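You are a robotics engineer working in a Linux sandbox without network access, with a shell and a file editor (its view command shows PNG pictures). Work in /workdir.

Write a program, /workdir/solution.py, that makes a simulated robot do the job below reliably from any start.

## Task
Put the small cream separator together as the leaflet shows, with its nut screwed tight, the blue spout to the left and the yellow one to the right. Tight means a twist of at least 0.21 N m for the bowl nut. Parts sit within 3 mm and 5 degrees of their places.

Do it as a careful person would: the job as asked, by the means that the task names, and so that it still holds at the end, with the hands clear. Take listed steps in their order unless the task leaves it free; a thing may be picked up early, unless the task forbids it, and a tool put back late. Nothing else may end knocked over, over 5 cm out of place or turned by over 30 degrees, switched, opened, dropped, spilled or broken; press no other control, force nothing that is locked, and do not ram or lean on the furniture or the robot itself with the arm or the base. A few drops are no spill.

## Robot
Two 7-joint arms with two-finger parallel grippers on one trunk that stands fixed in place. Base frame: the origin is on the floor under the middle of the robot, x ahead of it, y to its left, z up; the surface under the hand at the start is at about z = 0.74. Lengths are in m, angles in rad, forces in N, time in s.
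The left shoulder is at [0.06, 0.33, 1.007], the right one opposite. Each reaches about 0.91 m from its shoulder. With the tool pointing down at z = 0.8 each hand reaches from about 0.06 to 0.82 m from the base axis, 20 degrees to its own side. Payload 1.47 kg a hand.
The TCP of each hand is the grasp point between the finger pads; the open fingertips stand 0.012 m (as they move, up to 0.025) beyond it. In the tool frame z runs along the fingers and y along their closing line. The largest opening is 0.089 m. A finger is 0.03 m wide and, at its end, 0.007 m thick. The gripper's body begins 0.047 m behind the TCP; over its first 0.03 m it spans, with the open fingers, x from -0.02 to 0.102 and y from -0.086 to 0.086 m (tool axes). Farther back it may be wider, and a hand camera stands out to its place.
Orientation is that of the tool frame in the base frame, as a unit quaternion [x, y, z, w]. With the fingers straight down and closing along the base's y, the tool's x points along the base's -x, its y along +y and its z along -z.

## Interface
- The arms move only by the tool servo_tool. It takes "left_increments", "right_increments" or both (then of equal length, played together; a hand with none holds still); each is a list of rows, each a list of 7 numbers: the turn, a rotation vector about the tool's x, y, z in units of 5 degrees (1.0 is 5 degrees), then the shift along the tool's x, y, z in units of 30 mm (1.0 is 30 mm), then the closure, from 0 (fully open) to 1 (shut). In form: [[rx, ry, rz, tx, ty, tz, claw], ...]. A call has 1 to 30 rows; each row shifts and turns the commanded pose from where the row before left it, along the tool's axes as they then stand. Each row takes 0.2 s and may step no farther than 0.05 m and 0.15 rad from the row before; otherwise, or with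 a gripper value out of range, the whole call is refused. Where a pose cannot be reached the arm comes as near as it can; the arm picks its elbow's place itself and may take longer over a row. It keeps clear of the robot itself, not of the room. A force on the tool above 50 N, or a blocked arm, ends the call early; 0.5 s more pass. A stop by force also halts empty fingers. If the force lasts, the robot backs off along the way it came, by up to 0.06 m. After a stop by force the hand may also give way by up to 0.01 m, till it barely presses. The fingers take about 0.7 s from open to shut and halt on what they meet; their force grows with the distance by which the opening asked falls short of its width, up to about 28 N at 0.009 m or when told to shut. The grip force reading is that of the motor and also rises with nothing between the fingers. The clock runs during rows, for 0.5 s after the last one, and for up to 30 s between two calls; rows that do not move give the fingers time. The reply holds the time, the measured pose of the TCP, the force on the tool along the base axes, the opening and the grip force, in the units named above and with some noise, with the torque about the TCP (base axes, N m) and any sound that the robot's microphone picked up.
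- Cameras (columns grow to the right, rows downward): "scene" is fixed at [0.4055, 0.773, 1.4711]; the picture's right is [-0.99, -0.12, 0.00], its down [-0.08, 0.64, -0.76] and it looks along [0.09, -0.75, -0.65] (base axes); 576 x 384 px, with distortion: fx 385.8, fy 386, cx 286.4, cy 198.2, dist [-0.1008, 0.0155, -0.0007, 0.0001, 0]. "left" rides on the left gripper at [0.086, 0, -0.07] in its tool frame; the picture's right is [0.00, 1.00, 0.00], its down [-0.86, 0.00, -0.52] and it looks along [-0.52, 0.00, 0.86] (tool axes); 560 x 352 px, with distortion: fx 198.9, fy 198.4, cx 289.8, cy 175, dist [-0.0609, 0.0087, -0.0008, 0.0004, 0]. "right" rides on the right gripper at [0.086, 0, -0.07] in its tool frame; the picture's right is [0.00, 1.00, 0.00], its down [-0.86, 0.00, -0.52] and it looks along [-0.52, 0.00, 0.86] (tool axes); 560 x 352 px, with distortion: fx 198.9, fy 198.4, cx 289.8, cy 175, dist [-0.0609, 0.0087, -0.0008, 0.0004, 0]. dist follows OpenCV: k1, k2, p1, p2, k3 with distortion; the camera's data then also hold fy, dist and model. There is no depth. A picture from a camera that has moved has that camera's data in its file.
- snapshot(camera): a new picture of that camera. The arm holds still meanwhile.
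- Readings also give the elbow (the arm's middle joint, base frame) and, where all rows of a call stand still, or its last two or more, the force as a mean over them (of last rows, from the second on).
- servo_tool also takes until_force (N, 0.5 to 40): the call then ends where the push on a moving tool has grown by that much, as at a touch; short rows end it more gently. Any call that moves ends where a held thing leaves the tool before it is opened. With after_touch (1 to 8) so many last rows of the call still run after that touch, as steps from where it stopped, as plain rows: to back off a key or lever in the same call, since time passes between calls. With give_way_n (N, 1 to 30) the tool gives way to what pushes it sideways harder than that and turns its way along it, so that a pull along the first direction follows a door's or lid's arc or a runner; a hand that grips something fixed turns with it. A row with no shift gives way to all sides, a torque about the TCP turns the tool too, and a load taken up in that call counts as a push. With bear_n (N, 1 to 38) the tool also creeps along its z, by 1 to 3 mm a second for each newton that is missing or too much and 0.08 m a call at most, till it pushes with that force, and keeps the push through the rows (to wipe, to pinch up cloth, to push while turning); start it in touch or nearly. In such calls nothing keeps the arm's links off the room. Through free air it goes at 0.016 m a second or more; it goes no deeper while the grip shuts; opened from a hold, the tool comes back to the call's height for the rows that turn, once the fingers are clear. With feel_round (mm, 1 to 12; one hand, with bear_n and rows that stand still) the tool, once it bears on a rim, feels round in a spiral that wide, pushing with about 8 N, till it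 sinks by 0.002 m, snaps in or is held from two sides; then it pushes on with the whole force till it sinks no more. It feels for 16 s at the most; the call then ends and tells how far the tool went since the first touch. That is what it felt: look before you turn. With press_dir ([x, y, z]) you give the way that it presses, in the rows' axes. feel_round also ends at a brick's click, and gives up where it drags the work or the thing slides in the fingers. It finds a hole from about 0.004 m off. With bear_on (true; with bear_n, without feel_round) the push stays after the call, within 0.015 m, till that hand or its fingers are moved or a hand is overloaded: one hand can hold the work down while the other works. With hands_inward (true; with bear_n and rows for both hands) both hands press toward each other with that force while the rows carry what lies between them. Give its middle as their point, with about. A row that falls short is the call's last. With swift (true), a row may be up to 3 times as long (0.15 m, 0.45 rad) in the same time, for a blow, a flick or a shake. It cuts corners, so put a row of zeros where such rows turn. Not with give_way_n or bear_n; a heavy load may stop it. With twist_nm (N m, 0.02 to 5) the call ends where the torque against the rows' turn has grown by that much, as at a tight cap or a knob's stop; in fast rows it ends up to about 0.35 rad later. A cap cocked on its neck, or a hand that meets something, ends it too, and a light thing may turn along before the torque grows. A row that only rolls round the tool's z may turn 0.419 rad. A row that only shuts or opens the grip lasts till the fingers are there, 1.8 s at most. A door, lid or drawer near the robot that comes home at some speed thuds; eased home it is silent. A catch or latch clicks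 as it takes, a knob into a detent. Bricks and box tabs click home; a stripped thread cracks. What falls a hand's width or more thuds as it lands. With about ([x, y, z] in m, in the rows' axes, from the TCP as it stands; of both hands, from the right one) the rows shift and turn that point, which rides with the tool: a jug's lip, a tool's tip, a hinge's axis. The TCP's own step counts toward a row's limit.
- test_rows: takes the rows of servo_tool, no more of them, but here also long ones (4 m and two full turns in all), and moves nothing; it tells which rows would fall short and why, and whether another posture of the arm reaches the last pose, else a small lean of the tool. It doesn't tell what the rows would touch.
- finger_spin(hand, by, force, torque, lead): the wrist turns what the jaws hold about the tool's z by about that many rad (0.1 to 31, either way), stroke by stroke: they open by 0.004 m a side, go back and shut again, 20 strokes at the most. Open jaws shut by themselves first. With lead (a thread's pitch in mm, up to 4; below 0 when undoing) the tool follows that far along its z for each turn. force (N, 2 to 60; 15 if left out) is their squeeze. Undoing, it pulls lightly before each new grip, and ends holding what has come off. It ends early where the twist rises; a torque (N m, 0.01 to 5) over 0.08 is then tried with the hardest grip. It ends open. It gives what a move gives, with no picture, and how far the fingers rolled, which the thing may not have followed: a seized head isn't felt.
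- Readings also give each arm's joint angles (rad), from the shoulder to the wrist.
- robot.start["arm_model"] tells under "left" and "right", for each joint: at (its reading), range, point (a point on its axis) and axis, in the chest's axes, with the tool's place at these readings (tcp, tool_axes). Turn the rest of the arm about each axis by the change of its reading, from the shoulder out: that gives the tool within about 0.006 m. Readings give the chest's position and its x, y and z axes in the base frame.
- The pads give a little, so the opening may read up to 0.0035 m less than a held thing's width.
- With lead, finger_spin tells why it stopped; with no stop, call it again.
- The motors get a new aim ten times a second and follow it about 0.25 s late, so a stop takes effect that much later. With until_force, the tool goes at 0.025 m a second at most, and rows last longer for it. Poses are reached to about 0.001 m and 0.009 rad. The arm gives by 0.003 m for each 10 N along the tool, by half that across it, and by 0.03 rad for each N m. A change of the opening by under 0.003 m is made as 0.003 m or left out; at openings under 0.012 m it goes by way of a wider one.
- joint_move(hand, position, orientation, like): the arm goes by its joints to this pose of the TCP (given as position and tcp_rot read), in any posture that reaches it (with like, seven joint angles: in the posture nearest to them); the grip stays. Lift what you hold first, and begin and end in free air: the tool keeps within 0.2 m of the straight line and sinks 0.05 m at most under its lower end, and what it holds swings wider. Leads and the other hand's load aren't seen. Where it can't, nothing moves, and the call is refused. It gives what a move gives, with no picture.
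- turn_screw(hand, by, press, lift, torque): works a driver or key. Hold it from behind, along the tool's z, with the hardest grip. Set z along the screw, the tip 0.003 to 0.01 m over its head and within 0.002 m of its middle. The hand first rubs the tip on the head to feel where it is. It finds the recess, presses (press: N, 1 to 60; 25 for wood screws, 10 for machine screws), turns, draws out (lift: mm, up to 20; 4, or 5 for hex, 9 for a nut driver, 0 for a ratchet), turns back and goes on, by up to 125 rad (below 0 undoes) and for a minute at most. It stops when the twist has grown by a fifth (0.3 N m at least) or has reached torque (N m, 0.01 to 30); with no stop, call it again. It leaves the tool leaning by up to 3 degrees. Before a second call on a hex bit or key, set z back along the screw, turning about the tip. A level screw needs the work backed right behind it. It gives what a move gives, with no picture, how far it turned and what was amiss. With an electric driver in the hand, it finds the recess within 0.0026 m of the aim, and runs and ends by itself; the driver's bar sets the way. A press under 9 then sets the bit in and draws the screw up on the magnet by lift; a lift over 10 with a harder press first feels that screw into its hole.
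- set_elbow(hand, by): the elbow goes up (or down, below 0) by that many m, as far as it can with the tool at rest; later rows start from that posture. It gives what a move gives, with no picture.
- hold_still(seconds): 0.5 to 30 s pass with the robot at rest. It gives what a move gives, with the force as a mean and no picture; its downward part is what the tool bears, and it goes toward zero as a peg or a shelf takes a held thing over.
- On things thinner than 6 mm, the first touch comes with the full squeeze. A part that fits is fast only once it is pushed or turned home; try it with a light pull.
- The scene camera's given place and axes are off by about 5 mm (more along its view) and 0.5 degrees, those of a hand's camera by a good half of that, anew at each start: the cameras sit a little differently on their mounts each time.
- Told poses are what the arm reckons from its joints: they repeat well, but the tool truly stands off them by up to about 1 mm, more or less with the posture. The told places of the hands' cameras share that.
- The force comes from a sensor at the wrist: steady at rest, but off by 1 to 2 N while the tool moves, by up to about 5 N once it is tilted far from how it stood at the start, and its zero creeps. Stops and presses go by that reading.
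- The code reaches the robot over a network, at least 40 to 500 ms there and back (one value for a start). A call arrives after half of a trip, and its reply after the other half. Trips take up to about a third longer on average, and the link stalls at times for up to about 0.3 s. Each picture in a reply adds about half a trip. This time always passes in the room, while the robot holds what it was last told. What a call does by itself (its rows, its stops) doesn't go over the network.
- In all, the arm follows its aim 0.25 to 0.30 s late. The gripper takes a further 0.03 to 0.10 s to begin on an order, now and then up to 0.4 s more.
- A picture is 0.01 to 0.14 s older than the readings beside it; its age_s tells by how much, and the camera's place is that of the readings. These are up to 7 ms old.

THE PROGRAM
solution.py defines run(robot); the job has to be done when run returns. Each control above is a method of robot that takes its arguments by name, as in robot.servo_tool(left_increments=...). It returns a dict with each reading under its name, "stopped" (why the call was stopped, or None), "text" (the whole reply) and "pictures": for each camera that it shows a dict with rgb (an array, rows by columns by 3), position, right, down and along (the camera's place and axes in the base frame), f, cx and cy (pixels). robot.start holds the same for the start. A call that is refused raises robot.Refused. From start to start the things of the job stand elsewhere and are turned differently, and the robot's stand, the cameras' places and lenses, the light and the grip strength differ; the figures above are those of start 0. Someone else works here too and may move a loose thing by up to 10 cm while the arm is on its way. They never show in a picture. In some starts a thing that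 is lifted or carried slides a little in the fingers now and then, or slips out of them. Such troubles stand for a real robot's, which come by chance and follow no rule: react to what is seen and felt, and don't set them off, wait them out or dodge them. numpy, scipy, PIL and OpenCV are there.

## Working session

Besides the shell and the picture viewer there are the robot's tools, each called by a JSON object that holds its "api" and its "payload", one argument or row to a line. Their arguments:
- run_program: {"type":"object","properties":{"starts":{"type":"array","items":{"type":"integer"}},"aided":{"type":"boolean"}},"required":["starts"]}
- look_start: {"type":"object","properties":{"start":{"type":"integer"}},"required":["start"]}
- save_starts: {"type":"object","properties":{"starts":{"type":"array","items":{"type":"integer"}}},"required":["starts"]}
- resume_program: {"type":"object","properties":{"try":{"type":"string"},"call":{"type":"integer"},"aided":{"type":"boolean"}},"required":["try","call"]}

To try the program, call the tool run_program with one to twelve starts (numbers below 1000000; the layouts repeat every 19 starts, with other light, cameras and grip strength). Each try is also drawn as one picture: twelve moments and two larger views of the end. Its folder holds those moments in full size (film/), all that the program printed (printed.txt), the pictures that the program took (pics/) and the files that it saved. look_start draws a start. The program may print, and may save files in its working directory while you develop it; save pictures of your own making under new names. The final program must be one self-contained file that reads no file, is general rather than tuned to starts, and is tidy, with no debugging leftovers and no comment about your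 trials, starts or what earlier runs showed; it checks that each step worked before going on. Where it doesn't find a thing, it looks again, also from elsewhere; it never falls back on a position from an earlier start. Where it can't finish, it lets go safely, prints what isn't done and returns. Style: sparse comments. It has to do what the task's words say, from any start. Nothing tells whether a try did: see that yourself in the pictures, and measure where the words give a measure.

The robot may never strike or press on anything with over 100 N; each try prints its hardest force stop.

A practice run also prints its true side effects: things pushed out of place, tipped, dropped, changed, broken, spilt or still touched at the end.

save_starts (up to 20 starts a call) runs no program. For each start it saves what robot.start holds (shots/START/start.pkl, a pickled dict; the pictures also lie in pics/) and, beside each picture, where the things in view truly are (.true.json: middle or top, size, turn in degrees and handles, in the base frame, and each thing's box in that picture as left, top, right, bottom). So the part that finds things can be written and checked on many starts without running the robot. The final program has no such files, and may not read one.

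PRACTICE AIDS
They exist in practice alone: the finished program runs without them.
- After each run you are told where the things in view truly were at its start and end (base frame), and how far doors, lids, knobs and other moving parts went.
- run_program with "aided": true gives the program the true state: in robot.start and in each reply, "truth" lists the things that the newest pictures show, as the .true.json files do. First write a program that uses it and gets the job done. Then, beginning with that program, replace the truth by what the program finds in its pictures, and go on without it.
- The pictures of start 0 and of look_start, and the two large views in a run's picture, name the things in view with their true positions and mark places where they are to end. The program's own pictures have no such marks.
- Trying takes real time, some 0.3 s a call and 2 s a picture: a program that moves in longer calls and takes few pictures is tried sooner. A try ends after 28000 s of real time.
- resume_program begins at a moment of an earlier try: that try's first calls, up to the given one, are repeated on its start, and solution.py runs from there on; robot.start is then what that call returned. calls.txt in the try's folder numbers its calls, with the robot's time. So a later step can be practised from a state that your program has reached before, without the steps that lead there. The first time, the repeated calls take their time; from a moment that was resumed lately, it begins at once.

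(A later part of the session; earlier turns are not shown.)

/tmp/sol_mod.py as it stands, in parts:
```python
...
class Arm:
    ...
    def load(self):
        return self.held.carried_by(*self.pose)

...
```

```bash
cd /workdir; cat src/d.py
```

```text
# ---------------------------------------------------------------- planning

@dataclass
class Grasp:
    """Lengths in mm. The pads meet the part at a height over its foot, and at a depth behind the fingertips."""
    width: float
    height: float
    depth: float
    approach: float = 16
    release: float = 7
    ahead: float = 0
    aside: float = 0
    pick_tilt: float = 20
    seat_tilt: float = 20
    cost: float = 0

    def __post_init__(self):
        for length in 'width', 'height', 'depth', 'approach', 'release', 'ahead', 'aside':
            setattr(self, length, getattr(self, length) * MM)

    def contact(self):
        return (fingertip(self.width) - self.depth) * UP

    def pose(self, thing, yaw, tilt):
        slant = thing.slant
        axes = slant @ pointing(yaw, tilt)
        contact = thing.points(self.height * UP) - self.ahead * slant @ heading(yaw) - self.aside * axes[:, 1]
        return contact - axes @ self.contact(), axes

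    def opening(self, thing):
        return self.width + (self.release + 2 * MM if thing.stacked else self.approach)


SPOUT_GRASPS = [Grasp(16, 15, 9, ahead=68, pick_tilt=15, seat_tilt=10),
                *(Grasp(5.5, 24, 3.5, 7, 7, aside=side * 46.3, pick_tilt=15, seat_tilt=15, cost=1.5) for side in (1, -1))]
GRASPS = {
    'carrier': [Grasp(19.4, 34, 10, pick_tilt=35)],
    'disc': [Grasp(54.7, 1.2, 4.4, approach=14, release=5, seat_tilt=10),
             Grasp(54.7, 1.2, 1.0, approach=8, release=5, pick_tilt=0, cost=9)],
    'necked disc': [Grasp(27, 25, 6, pick_tilt=25)],
    'hood': [Grasp(36.5, 56, 6, pick_tilt=25)],
    'nut': [Grasp(29.6, 8.5, 4.5, pick_tilt=10, seat_tilt=10)],
    'blue spout': SPOUT_GRASPS,
    'yellow spout': SPOUT_GRASPS,
    'chamber': [Grasp(52, 35, 10, pick_tilt=25, seat_tilt=25)],
    'float': [Grasp(12.9, 22, 4, release=3.6, pick_tilt=40, seat_tilt=0)],
    'tank': [Grasp(6, 56, 8, 20, 9, aside=side * 62.5, pick_tilt=25, seat_tilt=25) for side in (1, -1)],
}
SPIGOT_GRASPS = [Grasp(5.8, 2.5, 2.3, 7, 7, aside=side * 42.1, pick_tilt=10, cost=1.5) for side in (1, -1)]
UNDER_GRASPS = {
    'blue spout': SPOUT_GRASPS[:1] + SPIGOT_GRASPS,
    'yellow spout': SPOUT_GRASPS[:1] + SPIGOT_GRASPS,
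    'chamber': SPIGOT_GRASPS,
    'tank': [Grasp(58, 4.5, 4.5, pick_tilt=15)],
    'hood': [Grasp(66, 8, 8, pick_tilt=15)],
}


def grasps(thing):
    return (UNDER_GRASPS if thing.inverted else GRASPS)[thing.name]


@dataclass
class Plan:
    cost: float
    arm: Arm
    grasp: Grasp = None
    tilt: float = 0
    yaw: float = 0
    goal: Thing = None


def cheapest(plans):
    return min((plan for plan in plans if plan.cost < np.inf), key=lambda plan: plan.cost, default=None)


def posts(things, pegs):
    """Upright cylinders (x, y, radius, top) that enclose what stands on the table."""
    found = [(*peg, radius, TABLE + top) for peg in pegs for radius, top in ((0.009, 0.048), (0.05, 0.012))]
    for thing in things:
        x, y, z = thing.foot
        for radius, height in thing.shape.outline[thing.shape.outline[:, 0] > 0]:
            middle = thing.points(height * UP)
            found.append((*middle[:2], radius, middle[2] + radius * np.sin(thing.lean)))
        if thing.name == 'separator':
            found += [(x, y, 0.08, z + 0.012), (x + 0.06, y, 0.035, z + 0.076), (x + 0.09, y, 0.025, z + 0.05)]
        found += tube_posts(thing)
    return np.array(found).reshape(-1, 4)


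def tube_posts(thing):
    along = np.arange(0.055, 0.1, 0.01) if 'spout' in thing.name else []
    return [(x, y, 0.009, z + 0.008) for x, y, z in (thing.points(np.array([r, 0, 0.015])) for r in along)]


@cache
def hand_points(opening):
    """Points on the lower faces of the fingers, the hand, its camera, the box on its back and the wrist."""
    boxes = [*hand_boxes(opening), [[0.04, -0.025, -0.1], [0.105, 0.025, -0.05]], [[-0.06, -0.03, -0.13], [-0.03, 0.03, -0.083]]]
    faces = [(low, high, 0.013) for low, high in boxes] + [([-0.13, -0.08], [0.045, 0.08, -0.195], 0.03)]
    return np.concatenate([np.stack(np.meshgrid(*(np.linspace(low[k], high[k], int((high[k] - low[k]) / step) + 2) for k in (0, 1)),
                                                high[2]), -1).reshape(-1, 3) for low, high, step in faces])


def clearance(points, obstacles):
    obstacles = obstacles[norm(obstacles[:, :2] - points[:, :2].mean(0)) < obstacles[:, 2] + 1.5 * (obstacles[:, 3] - TABLE) + 0.1]
    beside = norm(points[:, None, :2] - obstacles[:, :2]) - obstacles[:, 2]
    return np.maximum(beside, points[:, None, 2] - obstacles[:, 3]).min(initial=1)


class Planner:
    """Chooses the hand, the grasp and the tool's yaw and tilt with which a part gets from here to there."""
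    YAWS = np.radians(np.arange(-180, 180, 10))

    def __init__(self, arms, others, pegs, back, failed, least_room):
        self.arms, self.posts, self.back = arms, posts(others, pegs), back
        self.failed, self.least_room = failed, least_room

    def cost(self, arm, grasp, thing, pose):
        place, axes = pose
        stacked = thing.stacked
        headroom = 0.045 + max(0, 0.14 - thing.height) if stacked else 0.075
        stretch = max(arm.stretch(place, axes), arm.stretch(place + headroom * UP, axes))
        roll = abs(arm.roll(place, axes))
        if stretch > arm.REACH or roll > 2.35 or arm.sign * place[1] < -0.2:
            return np.inf
        cost = 30 * max(0, stretch - 0.58) + 20 * max(0, 0.25 - stretch) + 0.15 * roll ** 2
        cost += sum(4 for other, (there, way) in self.failed if other is arm and norm(there - place) < 0.03 and way[:, 1] @ axes[:, 1] > 0.9)
        if stacked:
            return cost
        points = place + hand_points(grasp.opening(thing)) @ axes.T
        room = clearance(points, np.vstack([self.posts, *(tube_posts(thing) if grasp.aside else [])]))
        overhang = (points[:, 0] - 0.5 * (points[:, 2] - TABLE)).max() - self.back
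        return cost + 250 * max(0, 0.014 - room) + 40 * max(0, overhang) if room > self.least_room else np.inf

    def best(self, thing, goal):
        """The cheapest plan, or None. Only a spout has to end with the goal's bearing."""
        plans = []
        for arm, grasp in product(self.arms, grasps(thing)):
            if grasp.depth > grasp.height and min(thing.height, goal.height) < 0.02:
                continue
            most = min(grasp.pick_tilt, grasp.seat_tilt) if goal.stacked else grasp.pick_tilt
            for tilt in np.radians(np.arange(0, most + 1, 5)):
                picks = [(self.cost(arm, grasp, thing, grasp.pose(thing, yaw, tilt)), yaw)
                         for yaw in ([thing.bearing + np.pi] if grasp.ahead else self.YAWS)]
                if 'spout' in thing.name:
                    options = [(*pick, goal.bearing - thing.bearing) for pick in picks]
                else:
                    options = [(*min(picks), end - min(picks)[1]) for end in self.YAWS]
                for cost, yaw, swing in options:
                    if cost < np.inf:
                        end = standing(goal.name, *goal.foot[:2], goal.span[0], thing.bearing + swing, goal.inverted)
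                        cost += self.cost(arm, grasp, end, grasp.pose(end, yaw + swing, tilt))
                        plans.append(Plan(cost + grasp.cost + 3 * tilt + 0.1 * abs(wrap(swing)), arm, grasp, tilt, yaw, end))
        return cheapest(plans)

    def fits(self, thing, margin=0.012):
        """Whether the thing can stand there."""
        own = posts([thing], [])
        return (norm(own[:, None, :2] - self.posts[:, :2]) - own[:, None, 2] - self.posts[:, 2]).min() > margin

    def by_way_of(self, thing, goal, spots):
        """The cheapest plan to a spot on the table from which the goal can be reached, or None."""
        plans = []
        for x, y in spots if self.best(thing, thing) else []:
            for swing in (0, -0.8, 0.8) if 'spout' in thing.name else (0,):
                rest = standing(thing.name, x, y, bearing=goal.bearing + swing)
                first = self.fits(rest) and self.best(thing, rest)
                second = first and self.best(first.goal, goal)
                if second:
                    plans.append(replace(first, cost=first.cost + second.cost))
            if len(plans) >= 4:
                break
        return cheapest(plans)

    def resting_place(self, arm, spots):
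        """Where and how this arm can best stand what it holds on the table, or None."""
        plans = []
        for x, y in spots:
            rests = [standing(arm.held.name, x, y, 0, bearing, arm.load.inverted) for bearing in self.YAWS[::2]]
            plan = cheapest([Plan(self.cost(arm, arm.grasp, rest, arm.holding(rest)), arm, goal=rest) for rest in rests if self.fits(rest)])
            plans += [plan] if plan else []
            if len(plans) >= 12:
                break
        return cheapest(plans).goal if plans else None
```

```bash
cd /workdir; sed -n 1,290p src/e.py
```

```text
# ---------------------------------------------------------------- the job

@dataclass
class Step:
    """Heights in mm: of the part's seat, of the rim it has to get past, and of its opening over its own foot."""
    name: str
    seat: float
    rim: float
    hole: float = 0
    bearing: float = 0

    def __post_init__(self):
        self.seat, self.rim, self.hole = self.seat * MM, self.rim * MM, self.hole * MM


LEAFLET = [Step('carrier', 92, 166), *(Step('disc', 96 + 4 * k, 138, 14) for k in range(5)), Step('necked disc', 116, 138, 14),
           Step('hood', 92, 166, 48), Step('nut', 163, 166), Step('blue spout', 116, 122, bearing=np.pi / 2),
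           Step('yellow spout', 138, 144, bearing=-np.pi / 2), Step('chamber', 160, 166), Step('float', 178, 206),
           Step('tank', 196, 206)]
NUT_TIGHT = 0.154
NUT_TWIST = 0.21
NUT_PITCH = 1.5
LOWEST_OVER_SPINDLE = TABLE + 0.121
CLEARLY, FAINTLY = 0.3, 0.12


def raised(thing, height):
    return replace(thing, foot=np.r_[thing.foot[:2], TABLE + height])


def sits(thing, goal):
    """Whether the part is at its place, as far as pictures can tell."""
    error = thing.foot - goal.foot
    if thing.name == 'float':
        return norm(error[:2]) < 5 * MM and error[2] < 0.012
    turned = 'spout' in thing.name and abs(wrap(thing.bearing - goal.bearing)) > np.radians(3)
    sideways, high = (4 * MM, 6 * MM) if thing.shape.radius < 0.04 else (2.6 * MM, 2.8 * MM)
    return norm(error[:2]) < sideways and error[2] < high and thing.lean < np.radians(6) and not turned


class Job:
    def __init__(self, robot):
        self.robot = robot
        self.arms = [Arm(robot, side) for side in ('left', 'right')]
        self.stack, self.loose, self.taken, self.pegs, self.views, self.failed = [], [], [], [], [], []
        self.handled = False

    @property
    def centre(self):
        return self.stack[0].foot

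    @property
    def todo(self):
        return LEAFLET[max(0, len(self.stack) - 1):]

    @property
    def top(self):
        return max(thing.span[1] for thing in self.stack + self.loose)

    @property
    def level(self):
        """The height at which an empty hand clears everything."""
        return TABLE + self.top + 0.05

    @property
    def handiest(self):
        return min(self.arms, key=lambda arm: norm(arm.shoulder - self.centre))

    def goal(self, step):
        return standing(step.name, *self.centre[:2], step.seat, step.bearing)

    def apart_from(self, thing):
        return [other for other in self.stack + self.loose if other is not thing]

    def use(self, arm):
        for other in self.arms:
            if other is not arm:
                other.park()

    # ---- finding things

    def find_separator(self):
        views = [View(self.robot.start['pictures'][arm.side], *arm.pose, arm.opening, arm.mount) for arm in self.arms]
        for arm in self.arms:
            arm.set_opening(0.002)
            arm.park()
        for arm in [*self.arms, None]:
            found = [pair for view in views for pair in candidates('separator', [view], [], np.array([0.55, 0.05]), 0.3)]
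            rating, separator = max(found, key=lambda pair: pair[0], default=(0, None))
            if rating > 0.2:
                self.stack = [separator]
                return
            if arm:
                self.use(arm)
                arm.travel(np.array([0.48, arm.sign * 0.12, 1.05]), pointing(0, 0.5), 1.05)
                views = [arm.look()]
        raise Trouble('the separator was not found')

    def overview(self, arm, shift=(0, 0)):
        """Pictures of this arm's half of the table, from high enough to clear a part lost on the stack."""
        self.use(arm)
        arm.claw, views, level = 0.98, [], self.level + 0.05
        for side in 0.37, 0.11:
            place = self.centre + [shift[0] - 0.03, arm.sign * side + shift[1], 0]
            arm.travel(np.r_[place[:2], level], pointing(0, 0.49), level)
            views.append(arm.look())
        return views

    def calibrate(self):
        found = []
        for arm in self.arms:
            views = self.overview(arm)
            self.views += views
            for offset in 0, 0.3:
                for roll in np.array([-2.0, -0.7, 0.7, 2.0]) * -arm.sign + offset:
                    yaw = arm.azimuth(self.centre) + roll
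                    place = self.centre - 0.02 * heading(yaw)
                    arm.travel(np.r_[place[:2], self.level], pointing(yaw), self.level)
                    views.append(arm.look())
                separator = calibrate(self.stack[0], views, arm.mount)
                if separator:
                    break
            else:
                raise Trouble(f'the {arm.side} camera does not show the separator')
            found.append(separator.foot)
            note('calibrated', arm.side, separator.foot, arm.mount * 1e3, [rate(separator, [v]) for v in views])  # DEV
        self.stack = [standing('separator', *np.mean(found, 0)[:2])]

    def missing(self):
        names = [step.name for step in self.todo]
        for thing in self.loose:
            names.remove(thing.name)
        return names

    def take_stock(self):
        """Find the parts that are still to go on, as far as the overview pictures show them."""
        self.loose = []
        sightings = [pair for name in set(self.missing()) for pair in candidates(name, self.views, self.stack)]
        if self.handled and SHAPES[self.todo[0].name].under:
            sightings += candidates(self.todo[0].name, self.views, self.stack, inverted=True)
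        for _, thing in sorted(sightings, key=lambda pair: -pair[0]):
            others = self.stack + self.loose
            if thing.name in self.missing() and not overlaps(thing, others):
                thing = fit([thing], [shifts(4, 4, 0)], self.views, others)[0]
                if 'spout' in thing.name:
                    thing = aim_tube(thing, self.views, others)
                if thing: note('  sight', thing.name, thing.foot, np.degrees(thing.bearing), rate(thing, self.views, others))  # DEV
                if thing and rate(thing, self.views, others) > CLEARLY:
                    self.loose.append(thing)
        self.pegs += [thing.foot[:2] for thing in self.loose
                      if thing.span[0] > 0.02 and all(norm(peg - thing.foot[:2]) > 0.02 for peg in self.pegs)]

    def survey(self, fresh=True):
        """Look over the table, from further places as long as parts are missing."""
        if fresh:
            self.views = []
        for shift in [(0, 0), (-0.08, 0.05), (0.04, -0.06)]:
            if shift != (0, 0) or fresh:
                self.views += [view for arm in sorted(self.arms, key=lambda arm: arm.parked) for view in self.overview(arm, shift)]
            self.take_stock()
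            if self.handled:
                self.review_stack()
            if not self.missing():
                break

    def review_stack(self):
        """See whether the part in work lies on the separator, or else whether it has moved the one beneath."""
        arm, goal, top = self.handiest, self.goal(self.todo[0]), self.stack[-1]
        lost, exposed = goal.name in self.missing(), 'spout' in top.name or top.name == 'chamber'
        if not lost and not exposed:
            return
        self.use(arm)
        level = self.level + 0.05
        arm.travel(np.r_[self.centre[:2], level], pointing(arm.azimuth(self.centre)), level)
        views = arm.look_twice()
        seen = lost and self.find_on_stack(goal, views, FAINTLY + 0.05)
        if seen and (goal.name != 'disc' or seen.height > goal.height - 2.7 * MM):
            self.loose.append(seen)
        elif exposed:
            self.stack.pop()
            goal = self.goal(self.todo[0])
            seen = self.find_on_stack(goal, views, 2 * FAINTLY)
            if not seen:
                self.take_stock()
            elif not sits(seen, goal):
                self.loose.append(seen)
            if goal.name in self.missing():
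                self.stack.append(top)

    def find_on_stack(self, goal, views, least=FAINTLY):
        """The part as the pictures show it at or near the goal, or None."""
        offset = np.r_[self.stack_offset(views, [goal]), 0, 0, 0]
        x, y, z, roll, pitch, _ = np.eye(6)
        near, far, tilts = np.arange(-4, 5) * MM, np.arange(-12, 13, 2) * MM, np.linspace(-0.24, 0.24, 5)
        for changes in (lattice((x, near), (y, near), (z, np.arange(-10 if goal.name == 'nut' else 0, 7, 2) * MM)),
                        lattice((x, far), (y, far), (z, np.arange(0, 31, 3) * MM), (roll, tilts), (pitch, tilts))):
            seen, rating = track(goal.moved(offset), changes, [*shifts(1.5, 1.5, 1.5), 0.01 * roll, 0.01 * pitch], views, self.stack)
            note('after', goal.name, (seen.moved(-offset).foot - goal.foot) * 1e3, 'lean', np.degrees(seen.lean), 'turn', 0, rating)  # DEV
            if rating > least:
                if 'spout' in goal.name:
                    seen = aim_tube(seen, views, self.stack) or seen
                    note('bearing', np.degrees(seen.bearing))  # DEV
                truth_note(None, seen.moved(-offset))  # DEV
                return seen.moved(-offset)
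        return None

    def stack_offset(self, views, others):
        """How far off its reckoned place these pictures show the separator, if enough of that is in sight."""
        separator, others = self.stack[0], self.stack[1:] + others
        if min(len(view.contour(separator, others)[0]) for view in views) < 70:
            return np.zeros(3)
        return fit([separator], [shifts(1.5, 1.5, 0)], views, others)[0].foot - separator.foot

    def confirm(self, thing, view):
        """The part as a picture from close above shows it, or None if it is no longer there."""
        others = self.apart_from(thing)
        x, y = np.eye(6)[:2]
        near = np.arange(-20, 21) * MM
        seen, rating = track(thing, lattice((x, near), (y, near)), shifts(3, 3, 0), [view], others)
        note('confirm', thing.name, (seen.foot, (seen.foot - thing.foot) * 1e3, np.degrees(seen.bearing), rating))  # DEV
        if rating < 0.17 or norm(seen.foot - thing.foot) > 6 * MM:
            return None
        if 'spout' in thing.name:
            seen = aim_tube(seen, [view], others) or seen
        return seen if abs(wrap(seen.bearing - thing.bearing)) < 0.12 else None

    def inspect(self, arm, view):
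        """Update the held part's pose from the picture; it may have slid or swung in the fingers."""
        thing = arm.load
        x, y, z = arm.axes.T
        lever = thing.foot - arm.place - arm.axes @ arm.grasp.contact()
        slide, sink, swing, sag = np.r_[x, 0, 0, 0], np.r_[z, 0, 0, 0], np.r_[np.cross(y, lever), y], np.r_[np.cross(x, lever), x]
        loose = bool(arm.grasp.aside) or thing.name == 'disc'
        changes = lattice((slide, np.arange(-6, 7) * MM), (sink, np.arange(-6, 13) * MM), (swing, np.linspace(-0.24, 0.24, 9)),
                          (sag, np.linspace(-0.18, 0.18, 7) if loose else [0]))
        freedom = [1.5 * MM * slide, 1.5 * MM * sink, 0.7 * MM * np.r_[y, 0, 0, 0], 0.012 * swing, (0.03 if loose else 0.003) * sag]
        thing, rating = track(thing, changes, freedom, [view])
        if 'spout' in thing.name and arm.grasp.aside:
            thing = aim_tube(thing, [view], [], span=0.5) or thing
        now = thing.seen_from(*arm.pose)  # DEV
        note('inspect', now.foot * 1e3, 'change', (now.foot - arm.held.foot) * 1e3, 'rot', np.degrees(Rotation.from_matrix(now.axes @ arm.held.axes.T).as_rotvec()), rating)  # DEV
        truth_note(arm, thing)  # DEV
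        if rating < 0.08:
            raise Trouble(f'the {thing.name} does not sit right in the fingers')
        arm.held = thing.seen_from(*arm.pose)

    # ---- handling things

    def planner(self, thing, least_room=2 * MM):
        pegs = [peg for peg in self.pegs if norm(peg - thing.foot[:2]) > 0.02 or thing.span[0] < 0.02]
        return Planner(self.arms, self.apart_from(thing), pegs, self.centre[0] + 0.2, self.failed, least_room)

    def plan(self, thing, goal):
        """The planner's outlines are generous, so a tight fit is tried by touch where nothing else is left."""
        for least_room in 2 * MM, -8 * MM:
            planner = self.planner(thing, least_room)
            plan = planner.best(thing, goal) or planner.by_way_of(thing, goal, self.free_spots(thing))
            if plan:
                return plan
        raise LookupError(f'no hand can take the {thing.name} where it stands')

    def free_spots(self, thing):
        """Places where the overview pictures show bare table or a part since taken, those between the shoulders first."""
        spots = np.mgrid[-0.16:0.11:0.03, -0.45:0.46:0.03].reshape(2, -1).T + self.centre[:2]
        patch = circles(np.outer([0.4, 0.8, 1.2], [thing.shape.radius, 0]), 12)[0]
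        for spot in spots[np.argsort(norm(spots - [0.45, 0]))]:
            points = patch + [*spot, TABLE]
            bare = [view.visible(points, []) & (likeness(view.sample(view.project(points), view.tone), *COLOURS['wood']) > 0.2)
                    for view in self.views]
            bare += [norm((points - gone.foot)[:, :2]) < gone.shape.radius + 0.015 for gone in self.taken]
            if np.any(bare, 0).mean() > 0.9:
                yield spot

    def grip(self, arm, grasp, thing, place, axes):
        """Move the open fingers in round the part and shut them."""
        before = arm.opening
        met = arm.lower(place + 0.5 * MM * axes[:, 2], axes, gently=4 * MM) and norm(arm.place - place) > 3.5 * MM
        note('down', (arm.place - place) * 1e3)  # DEV
        depth = arm.place @ axes[:, 2]
        if not met:
            arm.set_opening(0)
            note('closed', arm.opening, grasp.width, 'd', (arm.place - place) * 1e3, 'F', arm.reply[arm.side + '_force'])  # DEV
        if met or abs(arm.opening - grasp.width) > 2.5 * MM:
            arm.set_opening(before)
            self.failed.append((arm, (place, axes)))
            raise Trouble(f'the fingers {"met something over" if met else "missed"} the {thing.name}')
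        arm.grasp, arm.held = grasp, thing.seen_from(arm.place + (depth - arm.place @ axes[:, 2]) * axes[:, 2], arm.axes)
        arm.held.foot[1] = thing.seen_from(place, axes).foot[1]
        keep('held', arm.held, arm)  # DEV
```

```bash
cd /workdir; sed -n 291,514p src/e.py; cat src/z.py; cat dev/fliptest.py; cat dev/notes.py; cat dev/ed.py
```

```text
    def pick(self, thing, plan):
        """Take the part and lift it."""
        arm, grasp = plan.arm, plan.grasp
        self.use(arm)
        place, axes = grasp.pose(thing, plan.yaw, plan.tilt)
        tips = (place + fingertip(grasp.width) * axes[:, 2])[2] - TABLE
        hover = (self.top + 0.02 if thing.stacked else max(0.075, thing.span[1] + 0.02)) - tips
        arm.claw = 1 - grasp.opening(thing) / FULL_OPENING
        away = thing.slant[:, 2] / thing.slant[2, 2]
        beside_stack = not thing.stacked and norm((place - self.centre)[:2]) < 0.17
        if arm.travel(place + hover * away, axes, self.level, feeling=beside_stack):
            self.failed.append((arm, (place, axes)))
            raise Trouble(f'the hand met something on its way to the {thing.name}')
        seen = thing if thing.stacked else self.confirm(thing, arm.look())
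        if seen is None:
            raise Trouble(f'the {thing.name} has been moved')
        truth_note(arm, seen)  # DEV
        place, axes = grasp.pose(seen, plan.yaw + wrap(seen.bearing - thing.bearing), plan.tilt)
        arm.move((place + hover * away, axes))
        self.grip(arm, grasp, seen, place, axes)
        self.loose.remove(thing)
        self.taken += [thing] if thing.span[0] < 0.005 else []
        self.handled = True
        place, axes = arm.aim
        arm.move((place + 0.012 * UP, axes), (place + max(hover, 0.075 - thing.span[0]) * UP, axes), step=0.012)

    def put_down(self, arm, goal):
        """Stand the held part on the table."""
        place, axes = arm.holding(goal)
        arm.travel(place + 0.07 * UP, axes, place[2] + self.top + 0.012)
        arm.lower(place - 4 * MM * UP, axes, gently=0.012)
        self.loose.append(raised(replace(arm.load, axes=goal.axes), goal.height))
        arm.let_go()
        arm.rise(0.07)

    def set_aside(self, arm):
        """Stand the held part on some free place."""
        self.use(arm)
        goal = self.planner(arm.load).resting_place(arm, self.free_spots(arm.held))
        if goal is None:
            raise LookupError(f'there is no room to put the {arm.held.name} down')
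        self.put_down(arm, goal)

    def turn_over(self, thing):
        """Pass the part from hand to hand, the two facing each other, and stand it on its other end."""
        plan = self.plan(thing, thing)
        giver, taker = sorted(self.arms, key=lambda arm: arm is not plan.arm)
        model = standing(thing.name, 0, 0, inverted=not thing.inverted)
        self.pick(thing, plan)
        try:
            giver.face_inward()
            giver.move((giver.aim[0] + MEETING - giver.load.points(thing.shape.height / 2 * UP), giver.aim[1]))
            taker.face_inward()
            options = []
            for grasp, yaw in product(grasps(model), Planner.YAWS):
                place, axes = grasp.pose(model, yaw, 0)
                taker.held = model.seen_from(place, axes)
                if not grasp.ahead and place[0] < 0.02:
                    options.append((taker.holding(giver.load)[1][0, 0], grasp, taker.held))
            _, grasp, taker.held = max(options, key=lambda option: option[0])
            taker.claw = 1 - grasp.opening(model) / FULL_OPENING
            for distance in 0.05, 0.015:
                place, axes = taker.holding(giver.load)
                taker.move((place - distance * axes[:, 2], axes), step=0.015)
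                self.inspect(giver, taker.look())
            place, axes = taker.holding(giver.load)
            taker.move((place - 0.015 * axes[:, 2], axes))
            self.grip(taker, grasp, giver.load, place, axes)
            giver.let_go()
        finally:
            giver.face_down()
            taker.face_down()
        self.set_aside(taker)

    def seat(self, arm, goal, step):
        """Bring the held part over the stack, line it up by sight, lower it to its seat and let go."""
        support = next(thing for thing in self.stack[::-1] if thing.shape.radius > 0.045)
        goal = replace(goal, foot=np.r_[(goal.foot + support.foot)[:2] / 2, goal.foot[2]])
        place, axes = arm.holding(raised(goal, self.top + 0.02))
        arm.travel(place, axes, place[2])
        for attempt in range(4):
            view = arm.look()
            self.inspect(arm, view)
            offset = self.stack_offset([view], [arm.load])
            target = goal.moved(np.r_[offset, 0, 0, 0])
            place, axes = arm.holding(target)
            over = place + (self.top + 0.012 - step.seat) * UP
            entry = place + (step.rim - step.hole - step.seat + 0.006) * UP
            end, home = place[2] - 3 * MM, place[2] + min((2 + attempt) * MM, 0.7 * (step.rim - step.seat))
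            if step.name == 'disc':
                # The fingertips stand out below a disc, so it is let go as soon as they would meet the one beneath.
                end = place[2] + max(0, fingertip(arm.opening) - arm.held.foot[2]) + 0.028 * abs(arm.held.axes[1, 2])
                home = max(end + 2 * MM, entry[2] - 8 * MM)
            elif step.name == 'float':
                # There is no room to open the fingers inside the chamber's neck.
                end = TABLE + step.rim + fingertip(arm.opening) + MM
                home = end + 3 * MM
            arm.move((over, axes))
            touched = over[2] - entry[2] > 0.008 and arm.lower(entry, axes, gently=0)
            if not touched:
                arm.centre(arm.held.points(step.hole * UP), target.foot)
                touched = arm.lower(np.r_[arm.aim[0][:2], max(end, LOWEST_OVER_SPINDLE)], axes, gently=9 * MM)
            note('seat', step.name, attempt, 'offset', offset * 1e3, 'touched', touched, 'gap', (arm.place - place) * 1e3, 'F', arm.reply[arm.side + '_force'])  # DEV
            truth_note(arm, arm.load)  # DEV
            if arm.place[2] > home and attempt and step.name in ('carrier', 'hood', 'nut'):
                arm.move(arm.aim, bear_n=8, feel_round=2.5, press_dir=[*map(float, -arm.axes[2])])
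                note('felt', 'gap', (arm.place - place) * 1e3, arm.reply['stopped'])  # DEV
            if arm.place[2] < home:
                arm.let_go()
                return
            arm.move((np.r_[arm.aim[0][:2], over[2]], arm.aim[1]), step=0.01)
        raise Trouble(f'the {step.name} does not go home')

    def check_on_stack(self, arm, goal):
        """Back away from the part just let go and see where it is."""
        place, axes = arm.aim
        clear = TABLE + max(self.top, goal.span[1]) + 0.045
        arm.move((np.r_[place[:2], max(clear, place[2] + 0.03)], axes), step=0.015)
        seen = self.find_on_stack(goal, arm.look_twice())
        if seen is None:
            raise Trouble(f'the {goal.name} is not on the separator')
        self.loose.append(seen)
        return seen

    def tighten(self, nut):
        """Run the nut down its thread till the twist is reached."""
        arm, grasp = self.handiest, GRASPS['nut'][0]
        self.use(arm)
        for _ in range(3):
            self.loose.remove(nut)
            nut = standing('nut', *self.centre[:2], nut.height)
            place, axes = grasp.pose(nut, arm.azimuth(nut.foot), 0)
            arm.claw = 1 - (grasp.width + 0.012) / FULL_OPENING
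            arm.travel(place + 0.03 * UP, axes, self.level)
            target = self.centre + self.stack_offset([arm.look()], [nut])
            arm.lower(np.r_[target[:2], place[2]], axes)
            arm.centre(grasp.contact(), target)
            arm.set_opening(0)
            if nut.height > NUT_TIGHT + 0.006:
                arm.move((arm.aim[0], turn(-1.0 * UP) @ arm.aim[1]), bear_n=5)
            for _ in range(4):
                arm.read(self.robot.finger_spin(hand=arm.side, by=14, force=20, torque=NUT_TWIST + 0.04, lead=NUT_PITCH))
                arm.aim, arm.claw, stopped = arm.pose, 1 - arm.opening / FULL_OPENING, arm.reply['stopped']
                nut = raised(nut, max(NUT_TIGHT, nut.height - arm.reply['fingers rolled'] / (2 * np.pi) * NUT_PITCH * MM))
                place = np.r_[target[:2], grasp.pose(nut, 0, 0)[0][2]]
                note('spin', stopped, arm.reply.get('fingers rolled'), arm.reply.get('strokes'), nut.height * 1e3, (arm.place - place) * 1e3)  # DEV
                arm.move(*arm.route(place, axes))
                arm.centre(grasp.contact(), target)
                if stopped:
                    break
            twist = arm.wring(NUT_TWIST + 0.09)
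            note('twist', twist)  # DEV
            nut = self.check_on_stack(arm, raised(nut, self.todo[0].seat))
            if twist > NUT_TWIST + 0.02 and nut.height < NUT_TIGHT + 0.004:
                return nut
        raise Trouble('the nut does not tighten')

    def fit_part(self, step):
        goal = self.goal(step)
        for _ in range(6):
            known = [thing for thing in self.loose if thing.name == step.name]
            if not known:
                raise Trouble(f'the {step.name} is nowhere to be seen')
            thing = min(known, key=lambda thing: norm(thing.foot - goal.foot))
            if thing.stacked and sits(thing, goal):
                if step.name == 'nut':
                    thing, goal = self.tighten(thing), raised(goal, NUT_TIGHT)
                self.loose.remove(thing)
                self.stack.append(replace(goal, foot=np.r_[thing.foot[:2], goal.foot[2]]))
                self.handled, self.failed = False, []
                return
            if thing.inverted:
                self.turn_over(thing)
                continue
            plan = self.plan(thing, goal)
            note('PLAN', step.name, plan.arm.side, 'cost', plan.cost, 'tilt', np.degrees(plan.tilt), 'yaw', np.degrees(plan.yaw), 'aside', plan.grasp.aside, plan.goal.foot, 'clock', plan.arm.reply['clock'])  # DEV
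            if thing.stacked: note('TROUBLE reseat', step.name)  # DEV
            self.pick(thing, plan)
            if plan.goal.stacked:
                self.seat(plan.arm, plan.goal, step)
                self.check_on_stack(plan.arm, plan.goal)
            else:
                self.put_down(plan.arm, plan.goal)
        raise Trouble(f'the {step.name} does not stay in its place')

    def empty_hands(self):
        for arm in self.arms:
            if arm.grasp:
                self.set_aside(arm)

    def run(self):
        self.find_separator()
        self.calibrate()
        self.survey(fresh=False)
        troubles, unsure = Counter(), False
        while self.todo:
            try:
                if unsure:
                    self.empty_hands()
                    self.survey()
                    note('STOCK', len(self.loose), 'of', len(self.todo), [(t['name'], t['centre'], t['tilt']) for t in TRUTH[0] if t.get('tilt')])  # DEV
                unsure = False
                self.fit_part(self.todo[0])
            except Trouble as trouble:
                note('TROUBLE', trouble, [arm.reply['stopped'] for arm in self.arms])  # DEV
                unsure = True
                troubles[str(trouble), len(self.stack)] += 1
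                if max(troubles.values()) > 4 or troubles.total() > 20:
                    raise


def run(robot):
    job = Job(robot)
    try:
        job.run()
    except Exception as trouble:
        if not isinstance(trouble, Trouble): note(traceback.format_exc())  # DEV
        print(f'Stopped because {trouble}. Not done: {", ".join(step.name for step in job.todo)}.')
    for finish in job.empty_hands, *(arm.park for arm in job.arms):
        try:
            finish()
        except (Trouble, LookupError, robot.Refused) as trouble:
            print(f'While clearing the hands: {trouble}.')


# ---- practice wrapper
import pickle, traceback, time
NAMES={'disc carrier':'carrier','cone disc':'disc','necked disc':'necked disc','bowl hood':'hood','bowl nut':'nut','milk spout':'blue spout','cream spout':'yellow spout','float chamber':'chamber','milk float':'float','milk tank':'tank'}
LOG=[]; NOTES=[]; TRUTH=[[]]
def fmt(x):
    if isinstance(x,(float,np.floating)): return f'{x:.3f}' if abs(x)<1 else f'{x:.1f}'
    if isinstance(x,np.ndarray) and x.ndim==1: return '['+' '.join((f"{v:.4f}" if 0.735<x[-1]<1.0 and 0.25<x[0]<0.9 and len(x)==3 and abs(x[1])<.6 and (abs(x[-1]-.74)<1e-4 or abs(x[-1]-.7675)<1e-4) else f"{v:.1f}") for v in x)+']'
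    if isinstance(x,(list,tuple)): return '('+' '.join(fmt(v) for v in x)+')'
    return str(x)
def note(*a):
    NOTES.append(f'{len(LOG)} '+' '.join(fmt(x) for x in a))
def truth_note(arm,thing):
    c=thing.points(np.array([0.026 if 'spout' in thing.name else 0,0,thing.shape.height/2]))
    l=[t for t in TRUTH[0] if NAMES.get(t['name'])==thing.name]
    if l:
        t=min(l,key=lambda t:norm(np.array(t['centre'])-c)); note('      truth-est',(np.array(t['centre'])-c)*1e3,'tilt',t.get('tilt'),'yaw',t.get('yaw'))
KEPT=[]
def keep(tag,x,arm):
    if isinstance(x,Thing): KEPT.append((len(LOG),tag,arm.side,(x.name,x.foot.copy(),x.axes.copy()),vars(arm.grasp) if arm.grasp else None))
class Logged:
    def __init__(s,r): s.r=r; s.start=r.start; s.Refused=r.Refused
    def __getattr__(s,n):
        def call(**k):
            out=getattr(s.r,n)(**k); LOG.append((n,k,out))
            if out.get('truth'): TRUTH[0]=out['truth']
            st=out.get('stopped')
            if st and 'changed by as much' not in st and n!='finger_spin': note('STOPPED',st)
            if 'out of reach' in out.get('text','') or 'sound' in out.get('text',''): note('TEXT',[l[:200] for l in out['text'].split('\n') if 'out of reach' in l or 'sound' in l])
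            return out
        return call
real_run=run
def run(robot):
    t0=time.time()
    try: real_run(Logged(robot))
    except Exception: note(traceback.format_exc()); print(traceback.format_exc()[-600:])
    finally:
        note('END real',time.time()-t0,'cpu',time.process_time())
        open('notes.txt','w').write('\n'.join(NOTES)+'\n')
        pickle.dump(KEPT,open('kept.pkl','wb'))
        pickle.dump((dict(robot.start),LOG),open('log.pkl','wb'))
        print('troubles',[n[:90] for n in NOTES if 'TROUBLE' in n][:6])

def real_run(robot):
    job = Job(robot)
    job.find_separator(); job.calibrate(); job.survey(fresh=False)
    job.inspect = lambda arm, view: None
    for name in TEST:
        try:
            thing = next(t for t in job.loose if t.name == name)
            note('TURN', name)
            job.turn_over(thing)
            note('DONE', job.loose[-1].foot, [(t['name'], t['centre'], t['tilt']) for t in TRUTH[0] if t.get('tilt')])
        except (Trouble, LookupError) as t:
            note('TROUBLE', t); job.empty_hands()
    job.views = [view for arm in sorted(job.arms, key=lambda arm: arm.parked) for view in job.overview(arm)]
    for thing in job.loose:
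        if thing.inverted:
            arm = job.arms[int(thing.foot[1] < 0)]; job.use(arm)
            arm.travel(np.r_[thing.foot[:2], job.level], pointing(arm.azimuth(thing.foot)), job.level)
            arm.move((np.r_[thing.foot[:2], TABLE + 0.11], arm.aim[1]))
            arm.look(); note('LOOKED', thing.name, thing.foot)
            arm.rise(0.1)
    for arm in job.arms: arm.park()
TEST = ['tank', 'chamber', 'hood', 'blue spout']
import sys,glob
d=glob.glob('/workdir/runs/'+sys.argv[1])[0]; a,b=int(sys.argv[2]),int(sys.argv[3]); o=''
for l in open(d+'/notes.txt'):
    l=l.rstrip(); w=l.split()
    if not w or not w[0].isdigit() or not a<=int(w[0])<=b or (' sight ' in l and len(sys.argv)<5): continue
    if 'truth-est' in l: o+=' T'+l.split('truth-est')[1].replace('tilt ','t').replace(' yaw ',' y')
    else: o+='\n'+l.split(' F (')[0][:170]
print(o)
def sub(f,a,b):
    f='/workdir/src/'+f+'.py'; s=open(f).read(); assert s.count(a)==1,(f,s.count(a),a); open(f,'w').write(s.replace(a,b))
def between(f,a,b,new):
    f='/workdir/src/'+f+'.py'; s=open(f).read(); assert s.count(a)==1,(f,s.count(a),a); i=s.index(a); j=s.index(b,i+1) if b else len(s); open(f,'w').write(s[:i]+new+s[j:])
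```

```bash
cd /workdir; python dev/notes.py 024_start2 30 100; ls runs/024_start2; sed -n 55,80p runs/024_start2/calls.txt | cut -c1-200
```

```text
42 calibrated right [0.6305 0.1499 0.7400] [0.2 -3.2 -2.2 -0.9 -4.4 -3.9] (0.483 0.484 0.507 0.457 0.438 0.398)
42 TURN tank
45 confirm tank ([0.6948 -0.2759 0.7400] [1.0 3.4 0.0] 0.000 0.013)
45 TROUBLE the tank has been moved
45 TURN yellow spout
49 confirm yellow spout ([0.5251 0.0243 0.7400] [0.2 -0.1 0.0] -53.7 0.639) T [-0.6 -0.4 0.0] t0 y-53.0
51 down [0.2 -0.2 -0.2]
52 closed 0.016 0.016 d [-0.0 -0.3 -0.2]
68 down [0.1 -0.9 0.6]
69 closed 0.006 0.006 d [0.4 -0.5 -0.1]
72 STOPPED stopped in row 11 (left hand): the held thing left the tool; the commanded pose is now the measured one
72 TROUBLE the yellow spout slipped out of the fingers
89 END real 225.9 cpu 21.7
calls.txt
film
film.png
kept.pkl
log.pkl
notes.txt
pics
printed.txt
solution.py
55 123.8 s servo_tool
56 127.0 s servo_tool
57 128.6 s servo_tool
58 129.8 s servo_tool
59 132.6 s servo_tool
60 135.8 s servo_tool
61 137.8 s servo_tool
62 138.9 s hold_still
63 138.9 s snapshot
64 140.2 s servo_tool
65 141.3 s hold_still
66 141.3 s snapshot
67 142.2 s servo_tool
68 144.2 s servo_tool
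69 145.2 s servo_tool
70 146.3 s servo_tool
71 150.6 s servo_tool
72 153.3 s servo_tool
73 156.5 s servo_tool
74 159.7 s servo_tool
75 160.8 s hold_still
76 160.8 s snapshot
77 163.3 s servo_tool
78 164.4 s hold_still
79 164.4 s snapshot
80 165.5 s servo_tool
```

View /workdir/runs/024_start2/film.png

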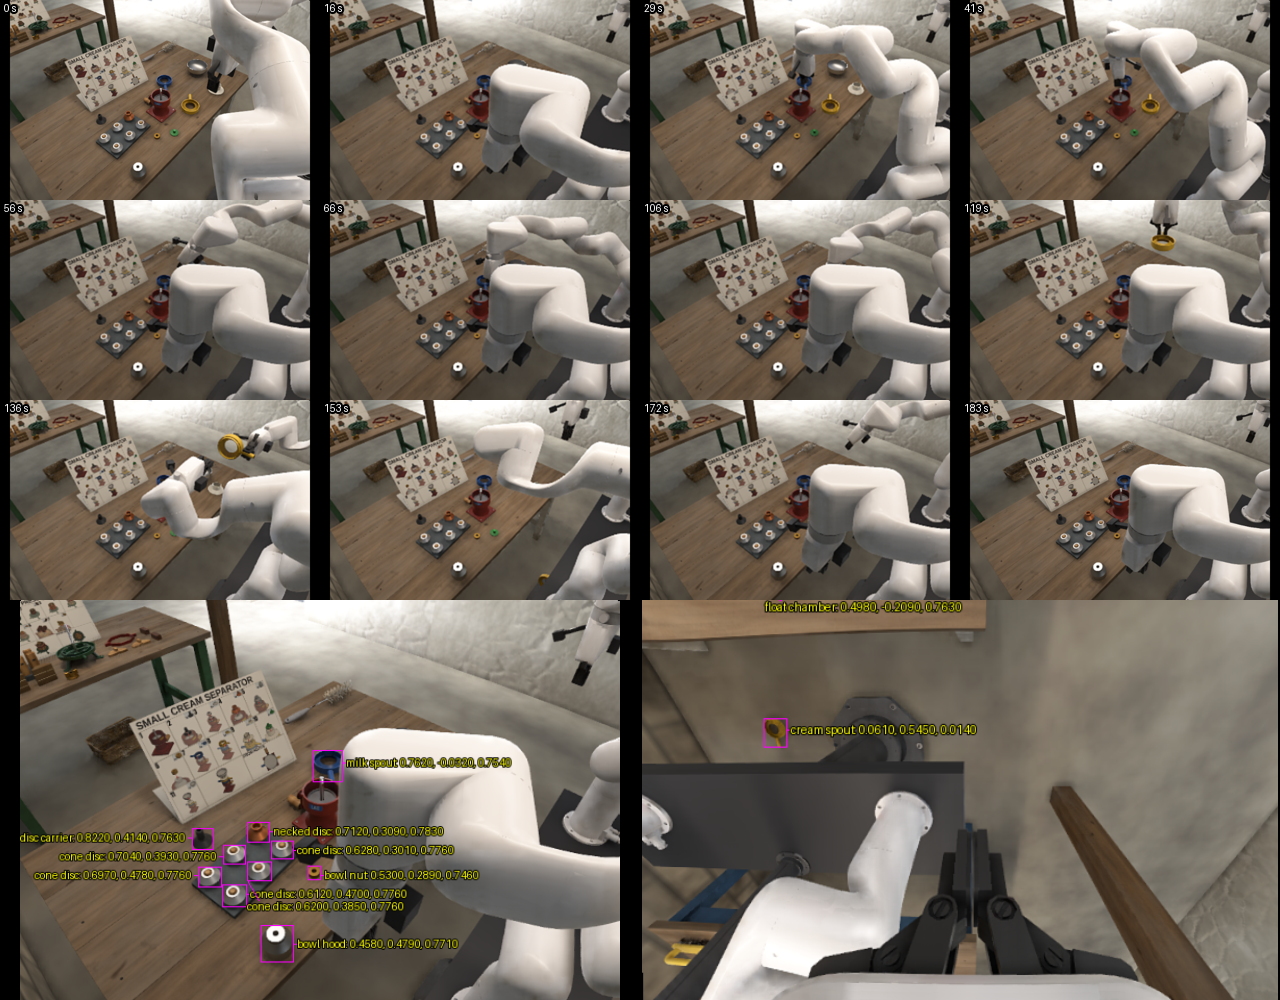

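```bash
cd /workdir; cat dev/t.py; python - <<'E'
import pickle
s,L=pickle.load(open('runs/024_start2/log.pkl','rb'))
for i in range(66,75):
    n,k,o=L[i]
    print(i+1,n,[ (kk,len(v)) for kk,v in k.items() if isinstance(v,list)], o.get('left_grip_width'),o.get('right_grip_width'),o.get('left_force'),o.get('right_force'),o.get('left_gripper_force'), o.get('stopped'))
E
```

```text
import sys,glob,pickle,json,time,os
sys.path.insert(0,'/workdir/dev')
import numpy as np, cv2
np.set_printoptions(precision=4,suppress=True,linewidth=200)
def loadsrc(*names):
    src=''.join(open(f'/workdir/src/{n}.py').read() for n in names)
    open('/tmp/sol_mod.py','w').write(src); sys.path.insert(0,'/tmp'); import sol_mod; return sol_mod
def hcat(l):
    h=max(i.shape[0] for i in l); return np.hstack([np.pad(i,((0,h-i.shape[0]),(0,4),(0,0))) for i in l])
def grid(l,n):
    l=l+[l[0]*0]*(-len(l)%n)
    return np.vstack([np.hstack(l[i:i+n]) for i in range(0,len(l),n)])
NAMES={'disc carrier':'carrier','cone disc':'disc','necked disc':'necked disc','bowl hood':'hood','bowl nut':'nut','milk spout':'blue spout','cream spout':'yellow spout','float chamber':'chamber','milk float':'float','milk tank':'tank'}
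def truthlist(i):
    seen={}
    for c in ['scene','left','right']:
        for t in json.load(open(f'/workdir/shots/{i}/pics/000_{c}.true.json'))['things']:
            seen[(t['name'],tuple(t['centre']))]=t
    return list(seen.values())
def things_of(S,tl):
    out=[]
    for t in tl:
        if t['name'] not in NAMES: continue
        n=NAMES[t['name']]; c=np.array(t['centre'],float); y=np.radians(t['yaw'])
        if 'spout' in n: c-=0.026*S.heading(y)
        out.append(S.standing(n,c[0],c[1],c[2]-S.SHAPES[n].height/2-.74,y))
    return out
def shots(S,path,mount=None,gain=None):
    out=[]
    for t,h,r in pickle.load(open(path,'rb')):
        d=t[1]
        v=S.View(r['pictures'][h],np.array(d[h+'_position']),S.Rotation.from_quat(d[h+'_tcp_rot']).as_matrix(),d[h+'_grip_width'],np.zeros(6) if mount is None else mount[h])
        v.tag=t[0]; v.hand=h; v.read=d; v.truth=r.get('truth'); out.append(v)
    return out
def rundir(i): return glob.glob(f'/workdir/runs/01[234]_start{i}')[0]
def bgr(v,g=1): return (255*np.clip(v.image[...,::-1]/255,0,1)**g).astype(np.uint8)
M0={h:np.load(f'/workdir/dev/mount_{h}.npy') for h in('left','right')}

def sep_truth(i):
    p=json.load(open('/workdir/dev/sep.json')); return np.array(p[i])
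def startviews(S,i,mount=None):
    st=pickle.load(open(f'/workdir/shots/{i}/start.pkl','rb')); out=[]
    for h in('left','right'):
        v=S.View(st['pictures'][h],np.array(st[h+'_position']),S.Rotation.from_quat(st[h+'_tcp_rot']).as_matrix(),st[h+'_grip_width'],np.zeros(6)); v.hand=h; out.append(v)
    return out

def logviews(S,run,mounts=None):
    """views of a logged run, each with .call .hand .truth"""
    d=glob.glob('/workdir/runs/'+run)[0]; st,L=pickle.load(open(d+'/log.pkl','rb')); out=[]
    if mounts is None:
        mounts={}
        for l in open(d+'/notes.txt'):
            if ' calibrated ' in l:
                mounts[l.split()[2]]=np.array(l.split('[')[2].split(']')[0].split(),float)*1e-3
    last=st
    for i,(n,k,r) in enumerate(L,1):
        if n=='snapshot':
            h=k['camera']
            v=S.View(r['pictures'][h],np.array(last[h+'_position']),S.Rotation.from_quat(last[h+'_tcp_rot']).as_matrix(),last[h+'_grip_width'],mounts.get(h,np.zeros(6)))
            v.call=i; v.hand=h; v.truth=r.get('truth'); out.append(v)
        else: last=r
    return out
def draw(S,v,things,scale=3,box=None,g=0.8,others=()):
    im=cv2.resize(bgr(v,g),None,fx=scale,fy=scale,interpolation=cv2.INTER_CUBIC)
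    for t in things:
        pts,_=v.contour(t,[o for o in [*things,*others] if o is not t])
        for p in v.project(t.points(pts)): cv2.circle(im,tuple(np.round((p+.5)*scale-.5).astype(int)),1,(255,0,255),-1)
    if box is not None:
        c=v.project(box[0][None])[0]; w,h=box[1:]; x=int(np.clip(c[0]-w/2,0,560-w)); y=int(np.clip(c[1]-h/2,0,352-h))
        im=im[y*scale:(y+h)*scale,x*scale:(x+w)*scale]
    return np.ascontiguousarray(im)
def kept(S,run):
    d=glob.glob('/workdir/runs/'+run)[0]
    return [(c,tag,h,S.Thing(*t),g) for c,tag,h,t,g in pickle.load(open(d+'/kept.pkl','rb'))]
def recal(S,V,sep):
    M={}
    for h in('left','right'):
        vs=[v for v in V if v.hand==h][:6]; m=np.zeros(6)
        for v in vs: v.set_mount(m)
        s=S.calibrate(S.standing('separator',*sep[:2]),vs,m); M[h]=m; M[h+'S']=s.foot
        for v in V:
            if v.hand==h: v.set_mount(m)
    return M
67 servo_tool [('left_increments', 1)] 0.0127 0.0156 [0.0, 0.1, -0.1] [0.7, 0.3, -0.8] 0.2 None
68 servo_tool [('left_increments', 7)] 0.0127 0.0156 [0.2, 0.3, 0.2] [0.6, 0.2, -0.8] 0.1 None
69 servo_tool [('left_increments', 1)] 0.0057 0.0156 [-0.6, -0.6, 0.3] [1.6, 0.9, 1.2] 27.3 None
70 servo_tool [('right_increments', 1)] 0.0052 0.0224 [0.3, 0.3, 0.2] [0.5, 0.1, -0.1] 27.3 None
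71 servo_tool [('right_increments', 18)] 0.0052 0.0224 [0.1, 0.0, 0.4] [-0.3, -0.3, -0.1] 26.5 None
72 servo_tool [('left_increments', 18)] 0.0 0.0224 [0.1, 0.1, 0.7] [-0.1, -0.1, -0.2] 22.8 stopped in row 11 (left hand): the held thing left the tool; the commanded pose is now the measured one
73 servo_tool [('right_increments', 13)] 0.0 0.0224 [0.0, 0.0, 0.6] [-0.1, -0.4, -0.2] 22.3 None
74 servo_tool [('left_increments', 13)] 0.0021 0.0224 [-0.2, -0.3, 0.1] [0.0, -0.3, -0.1] 0.0 None
75 hold_still [] 0.0021 0.0224 [-0.2, 0.2, 0.1] [0.0, -0.2, -0.1] 0.0 None
```

```bash
cd /workdir; grep -l "slipped out" runs/*/notes.txt | while read f; do echo -n "$f: "; grep "slipped out" $f | cut -c1-60 | tr '\n' ';'; echo; done; ls runs | tr '\n' ' '; python -c "
import json,numpy as np
p=np.array(json.load(open('dev/sep.json')));print(p[:,:2].round(2).tolist())"
```

```text
runs/016_start0/notes.txt: 75 TROUBLE the part slipped out of the fingers (None stopped;434 TROUBLE the part slipped out of the fingers (None stoppe;
runs/017_start10/notes.txt: 50 TROUBLE the part slipped out of the fingers (None stopped;299 TROUBLE the part slipped out of the fingers (None stoppe;
runs/017_start13/notes.txt: 210 TROUBLE the part slipped out of the fingers (stopped in ;313 TROUBLE the part slipped out of the fingers (None stoppe;
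runs/017_start15/notes.txt: 298 TROUBLE the part slipped out of the fingers (None stoppe;362 TROUBLE the part slipped out of the fingers (None stoppe;
runs/017_start5/notes.txt: 276 TROUBLE the part slipped out of the fingers (None stoppe;
runs/018_start14/notes.txt: 517 TROUBLE the float slipped out of the fingers (None stopp;
runs/018_start16/notes.txt: 73 TROUBLE the carrier slipped out of the fingers (stopped i;238 TROUBLE the necked disc slipped out of the fingers (stop;
runs/018_start18/notes.txt: 571 TROUBLE the tank slipped out of the fingers (stopped in ;
runs/018_start19/notes.txt: 306 TROUBLE the yellow spout slipped out of the fingers (Non;330 TROUBLE the yellow spout slipped out of the fingers (Non;
runs/019_start38/notes.txt: 373 TROUBLE the tank slipped out of the fingers (None stoppe;
runs/019_start39/notes.txt: 368 TROUBLE the chamber slipped out of the fingers (None sto;
runs/021_start56/notes.txt: 241 TROUBLE the nut slipped out of the fingers (stopped in r;385 TROUBLE the float slipped out of the fingers (None stopp;
runs/021_start58/notes.txt: 304 TROUBLE the yellow spout slipped out of the fingers (Non;
runs/021_start60/notes.txt: 319 TROUBLE the yellow spout slipped out of the fingers (Non;
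runs/022_start0/notes.txt:     raise Trouble(f'the {self.held.name} slipped out of the ;<run_path>.Trouble: the chamber slipped out of the fingers;
runs/024_start2/notes.txt: 72 TROUBLE the yellow spout slipped out of the fingers;
002_start2 003_start0 004_start0 006_start0 007_start0 008_start0 009_start0 010_start0 011_start0 012_start0 013_start1 013_start2 013_start3 013_start4 013_start5 013_start6 013_start7 013_start8 013_start9 014_start10 014_start11 014_start12 014_start13 014_start14 014_start15 014_start16 014_start17 014_start18 015_start0 016_start0 016_start1 016_start2 016_start3 017_start10 017_start11 017_start12 017_start13 017_start14 017_start15 017_start4 017_start5 017_start6 017_start7 017_start8 017_start9 018_start14 018_start16 018_start17 018_start18 018_start19 018_start20 018_start21 018_start23 018_start3 018_start6 018_start8 018_start9 019_start38 019_start39 019_start40 019_start41 019_start42 019_start43 019_start44 019_start45 019_start46 019_start47 019_start48 019_start49 020_start48 021_start50 021_start51 021_start52 021_start53 021_start54 021_start55 021_start56 021_start57 021_start58 021_start59 021_start60 021_start61 022_start0 022_start4 023_start1 023_start4 024_start1 024_start2 [[0.53, 0.05], [0.48, 0.0], [0.63, 0.15], [0.63, 0.0], [0.53, 0.0], [0.58, 0.05], [0.63, 0.1], [0.43, 0.0], [0.53, 0.05], [0.58, 0.0], [0.53, 0.05], [0.63, 0.05], [0.53, 0.1], [0.58, 0.15], [0.48, 0.1], [0.63, -0.05], [0.53, 0.1], [0.58, 0.0], [0.53, 0.0], [0.53, 0.05], [0.48, 0.0], [0.63, 0.15], [0.63, 0.0], [0.53, 0.0], [0.58, 0.05], [0.63, 0.1], [0.43, 0.0], [0.53, 0.05], [0.58, 0.0], [0.53, 0.05], [0.63, 0.05], [0.53, 0.1], [0.58, 0.15], [0.48, 0.1], [0.63, -0.05], [0.53, 0.1], [0.58, 0.0], [0.53, 0.0]]
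```

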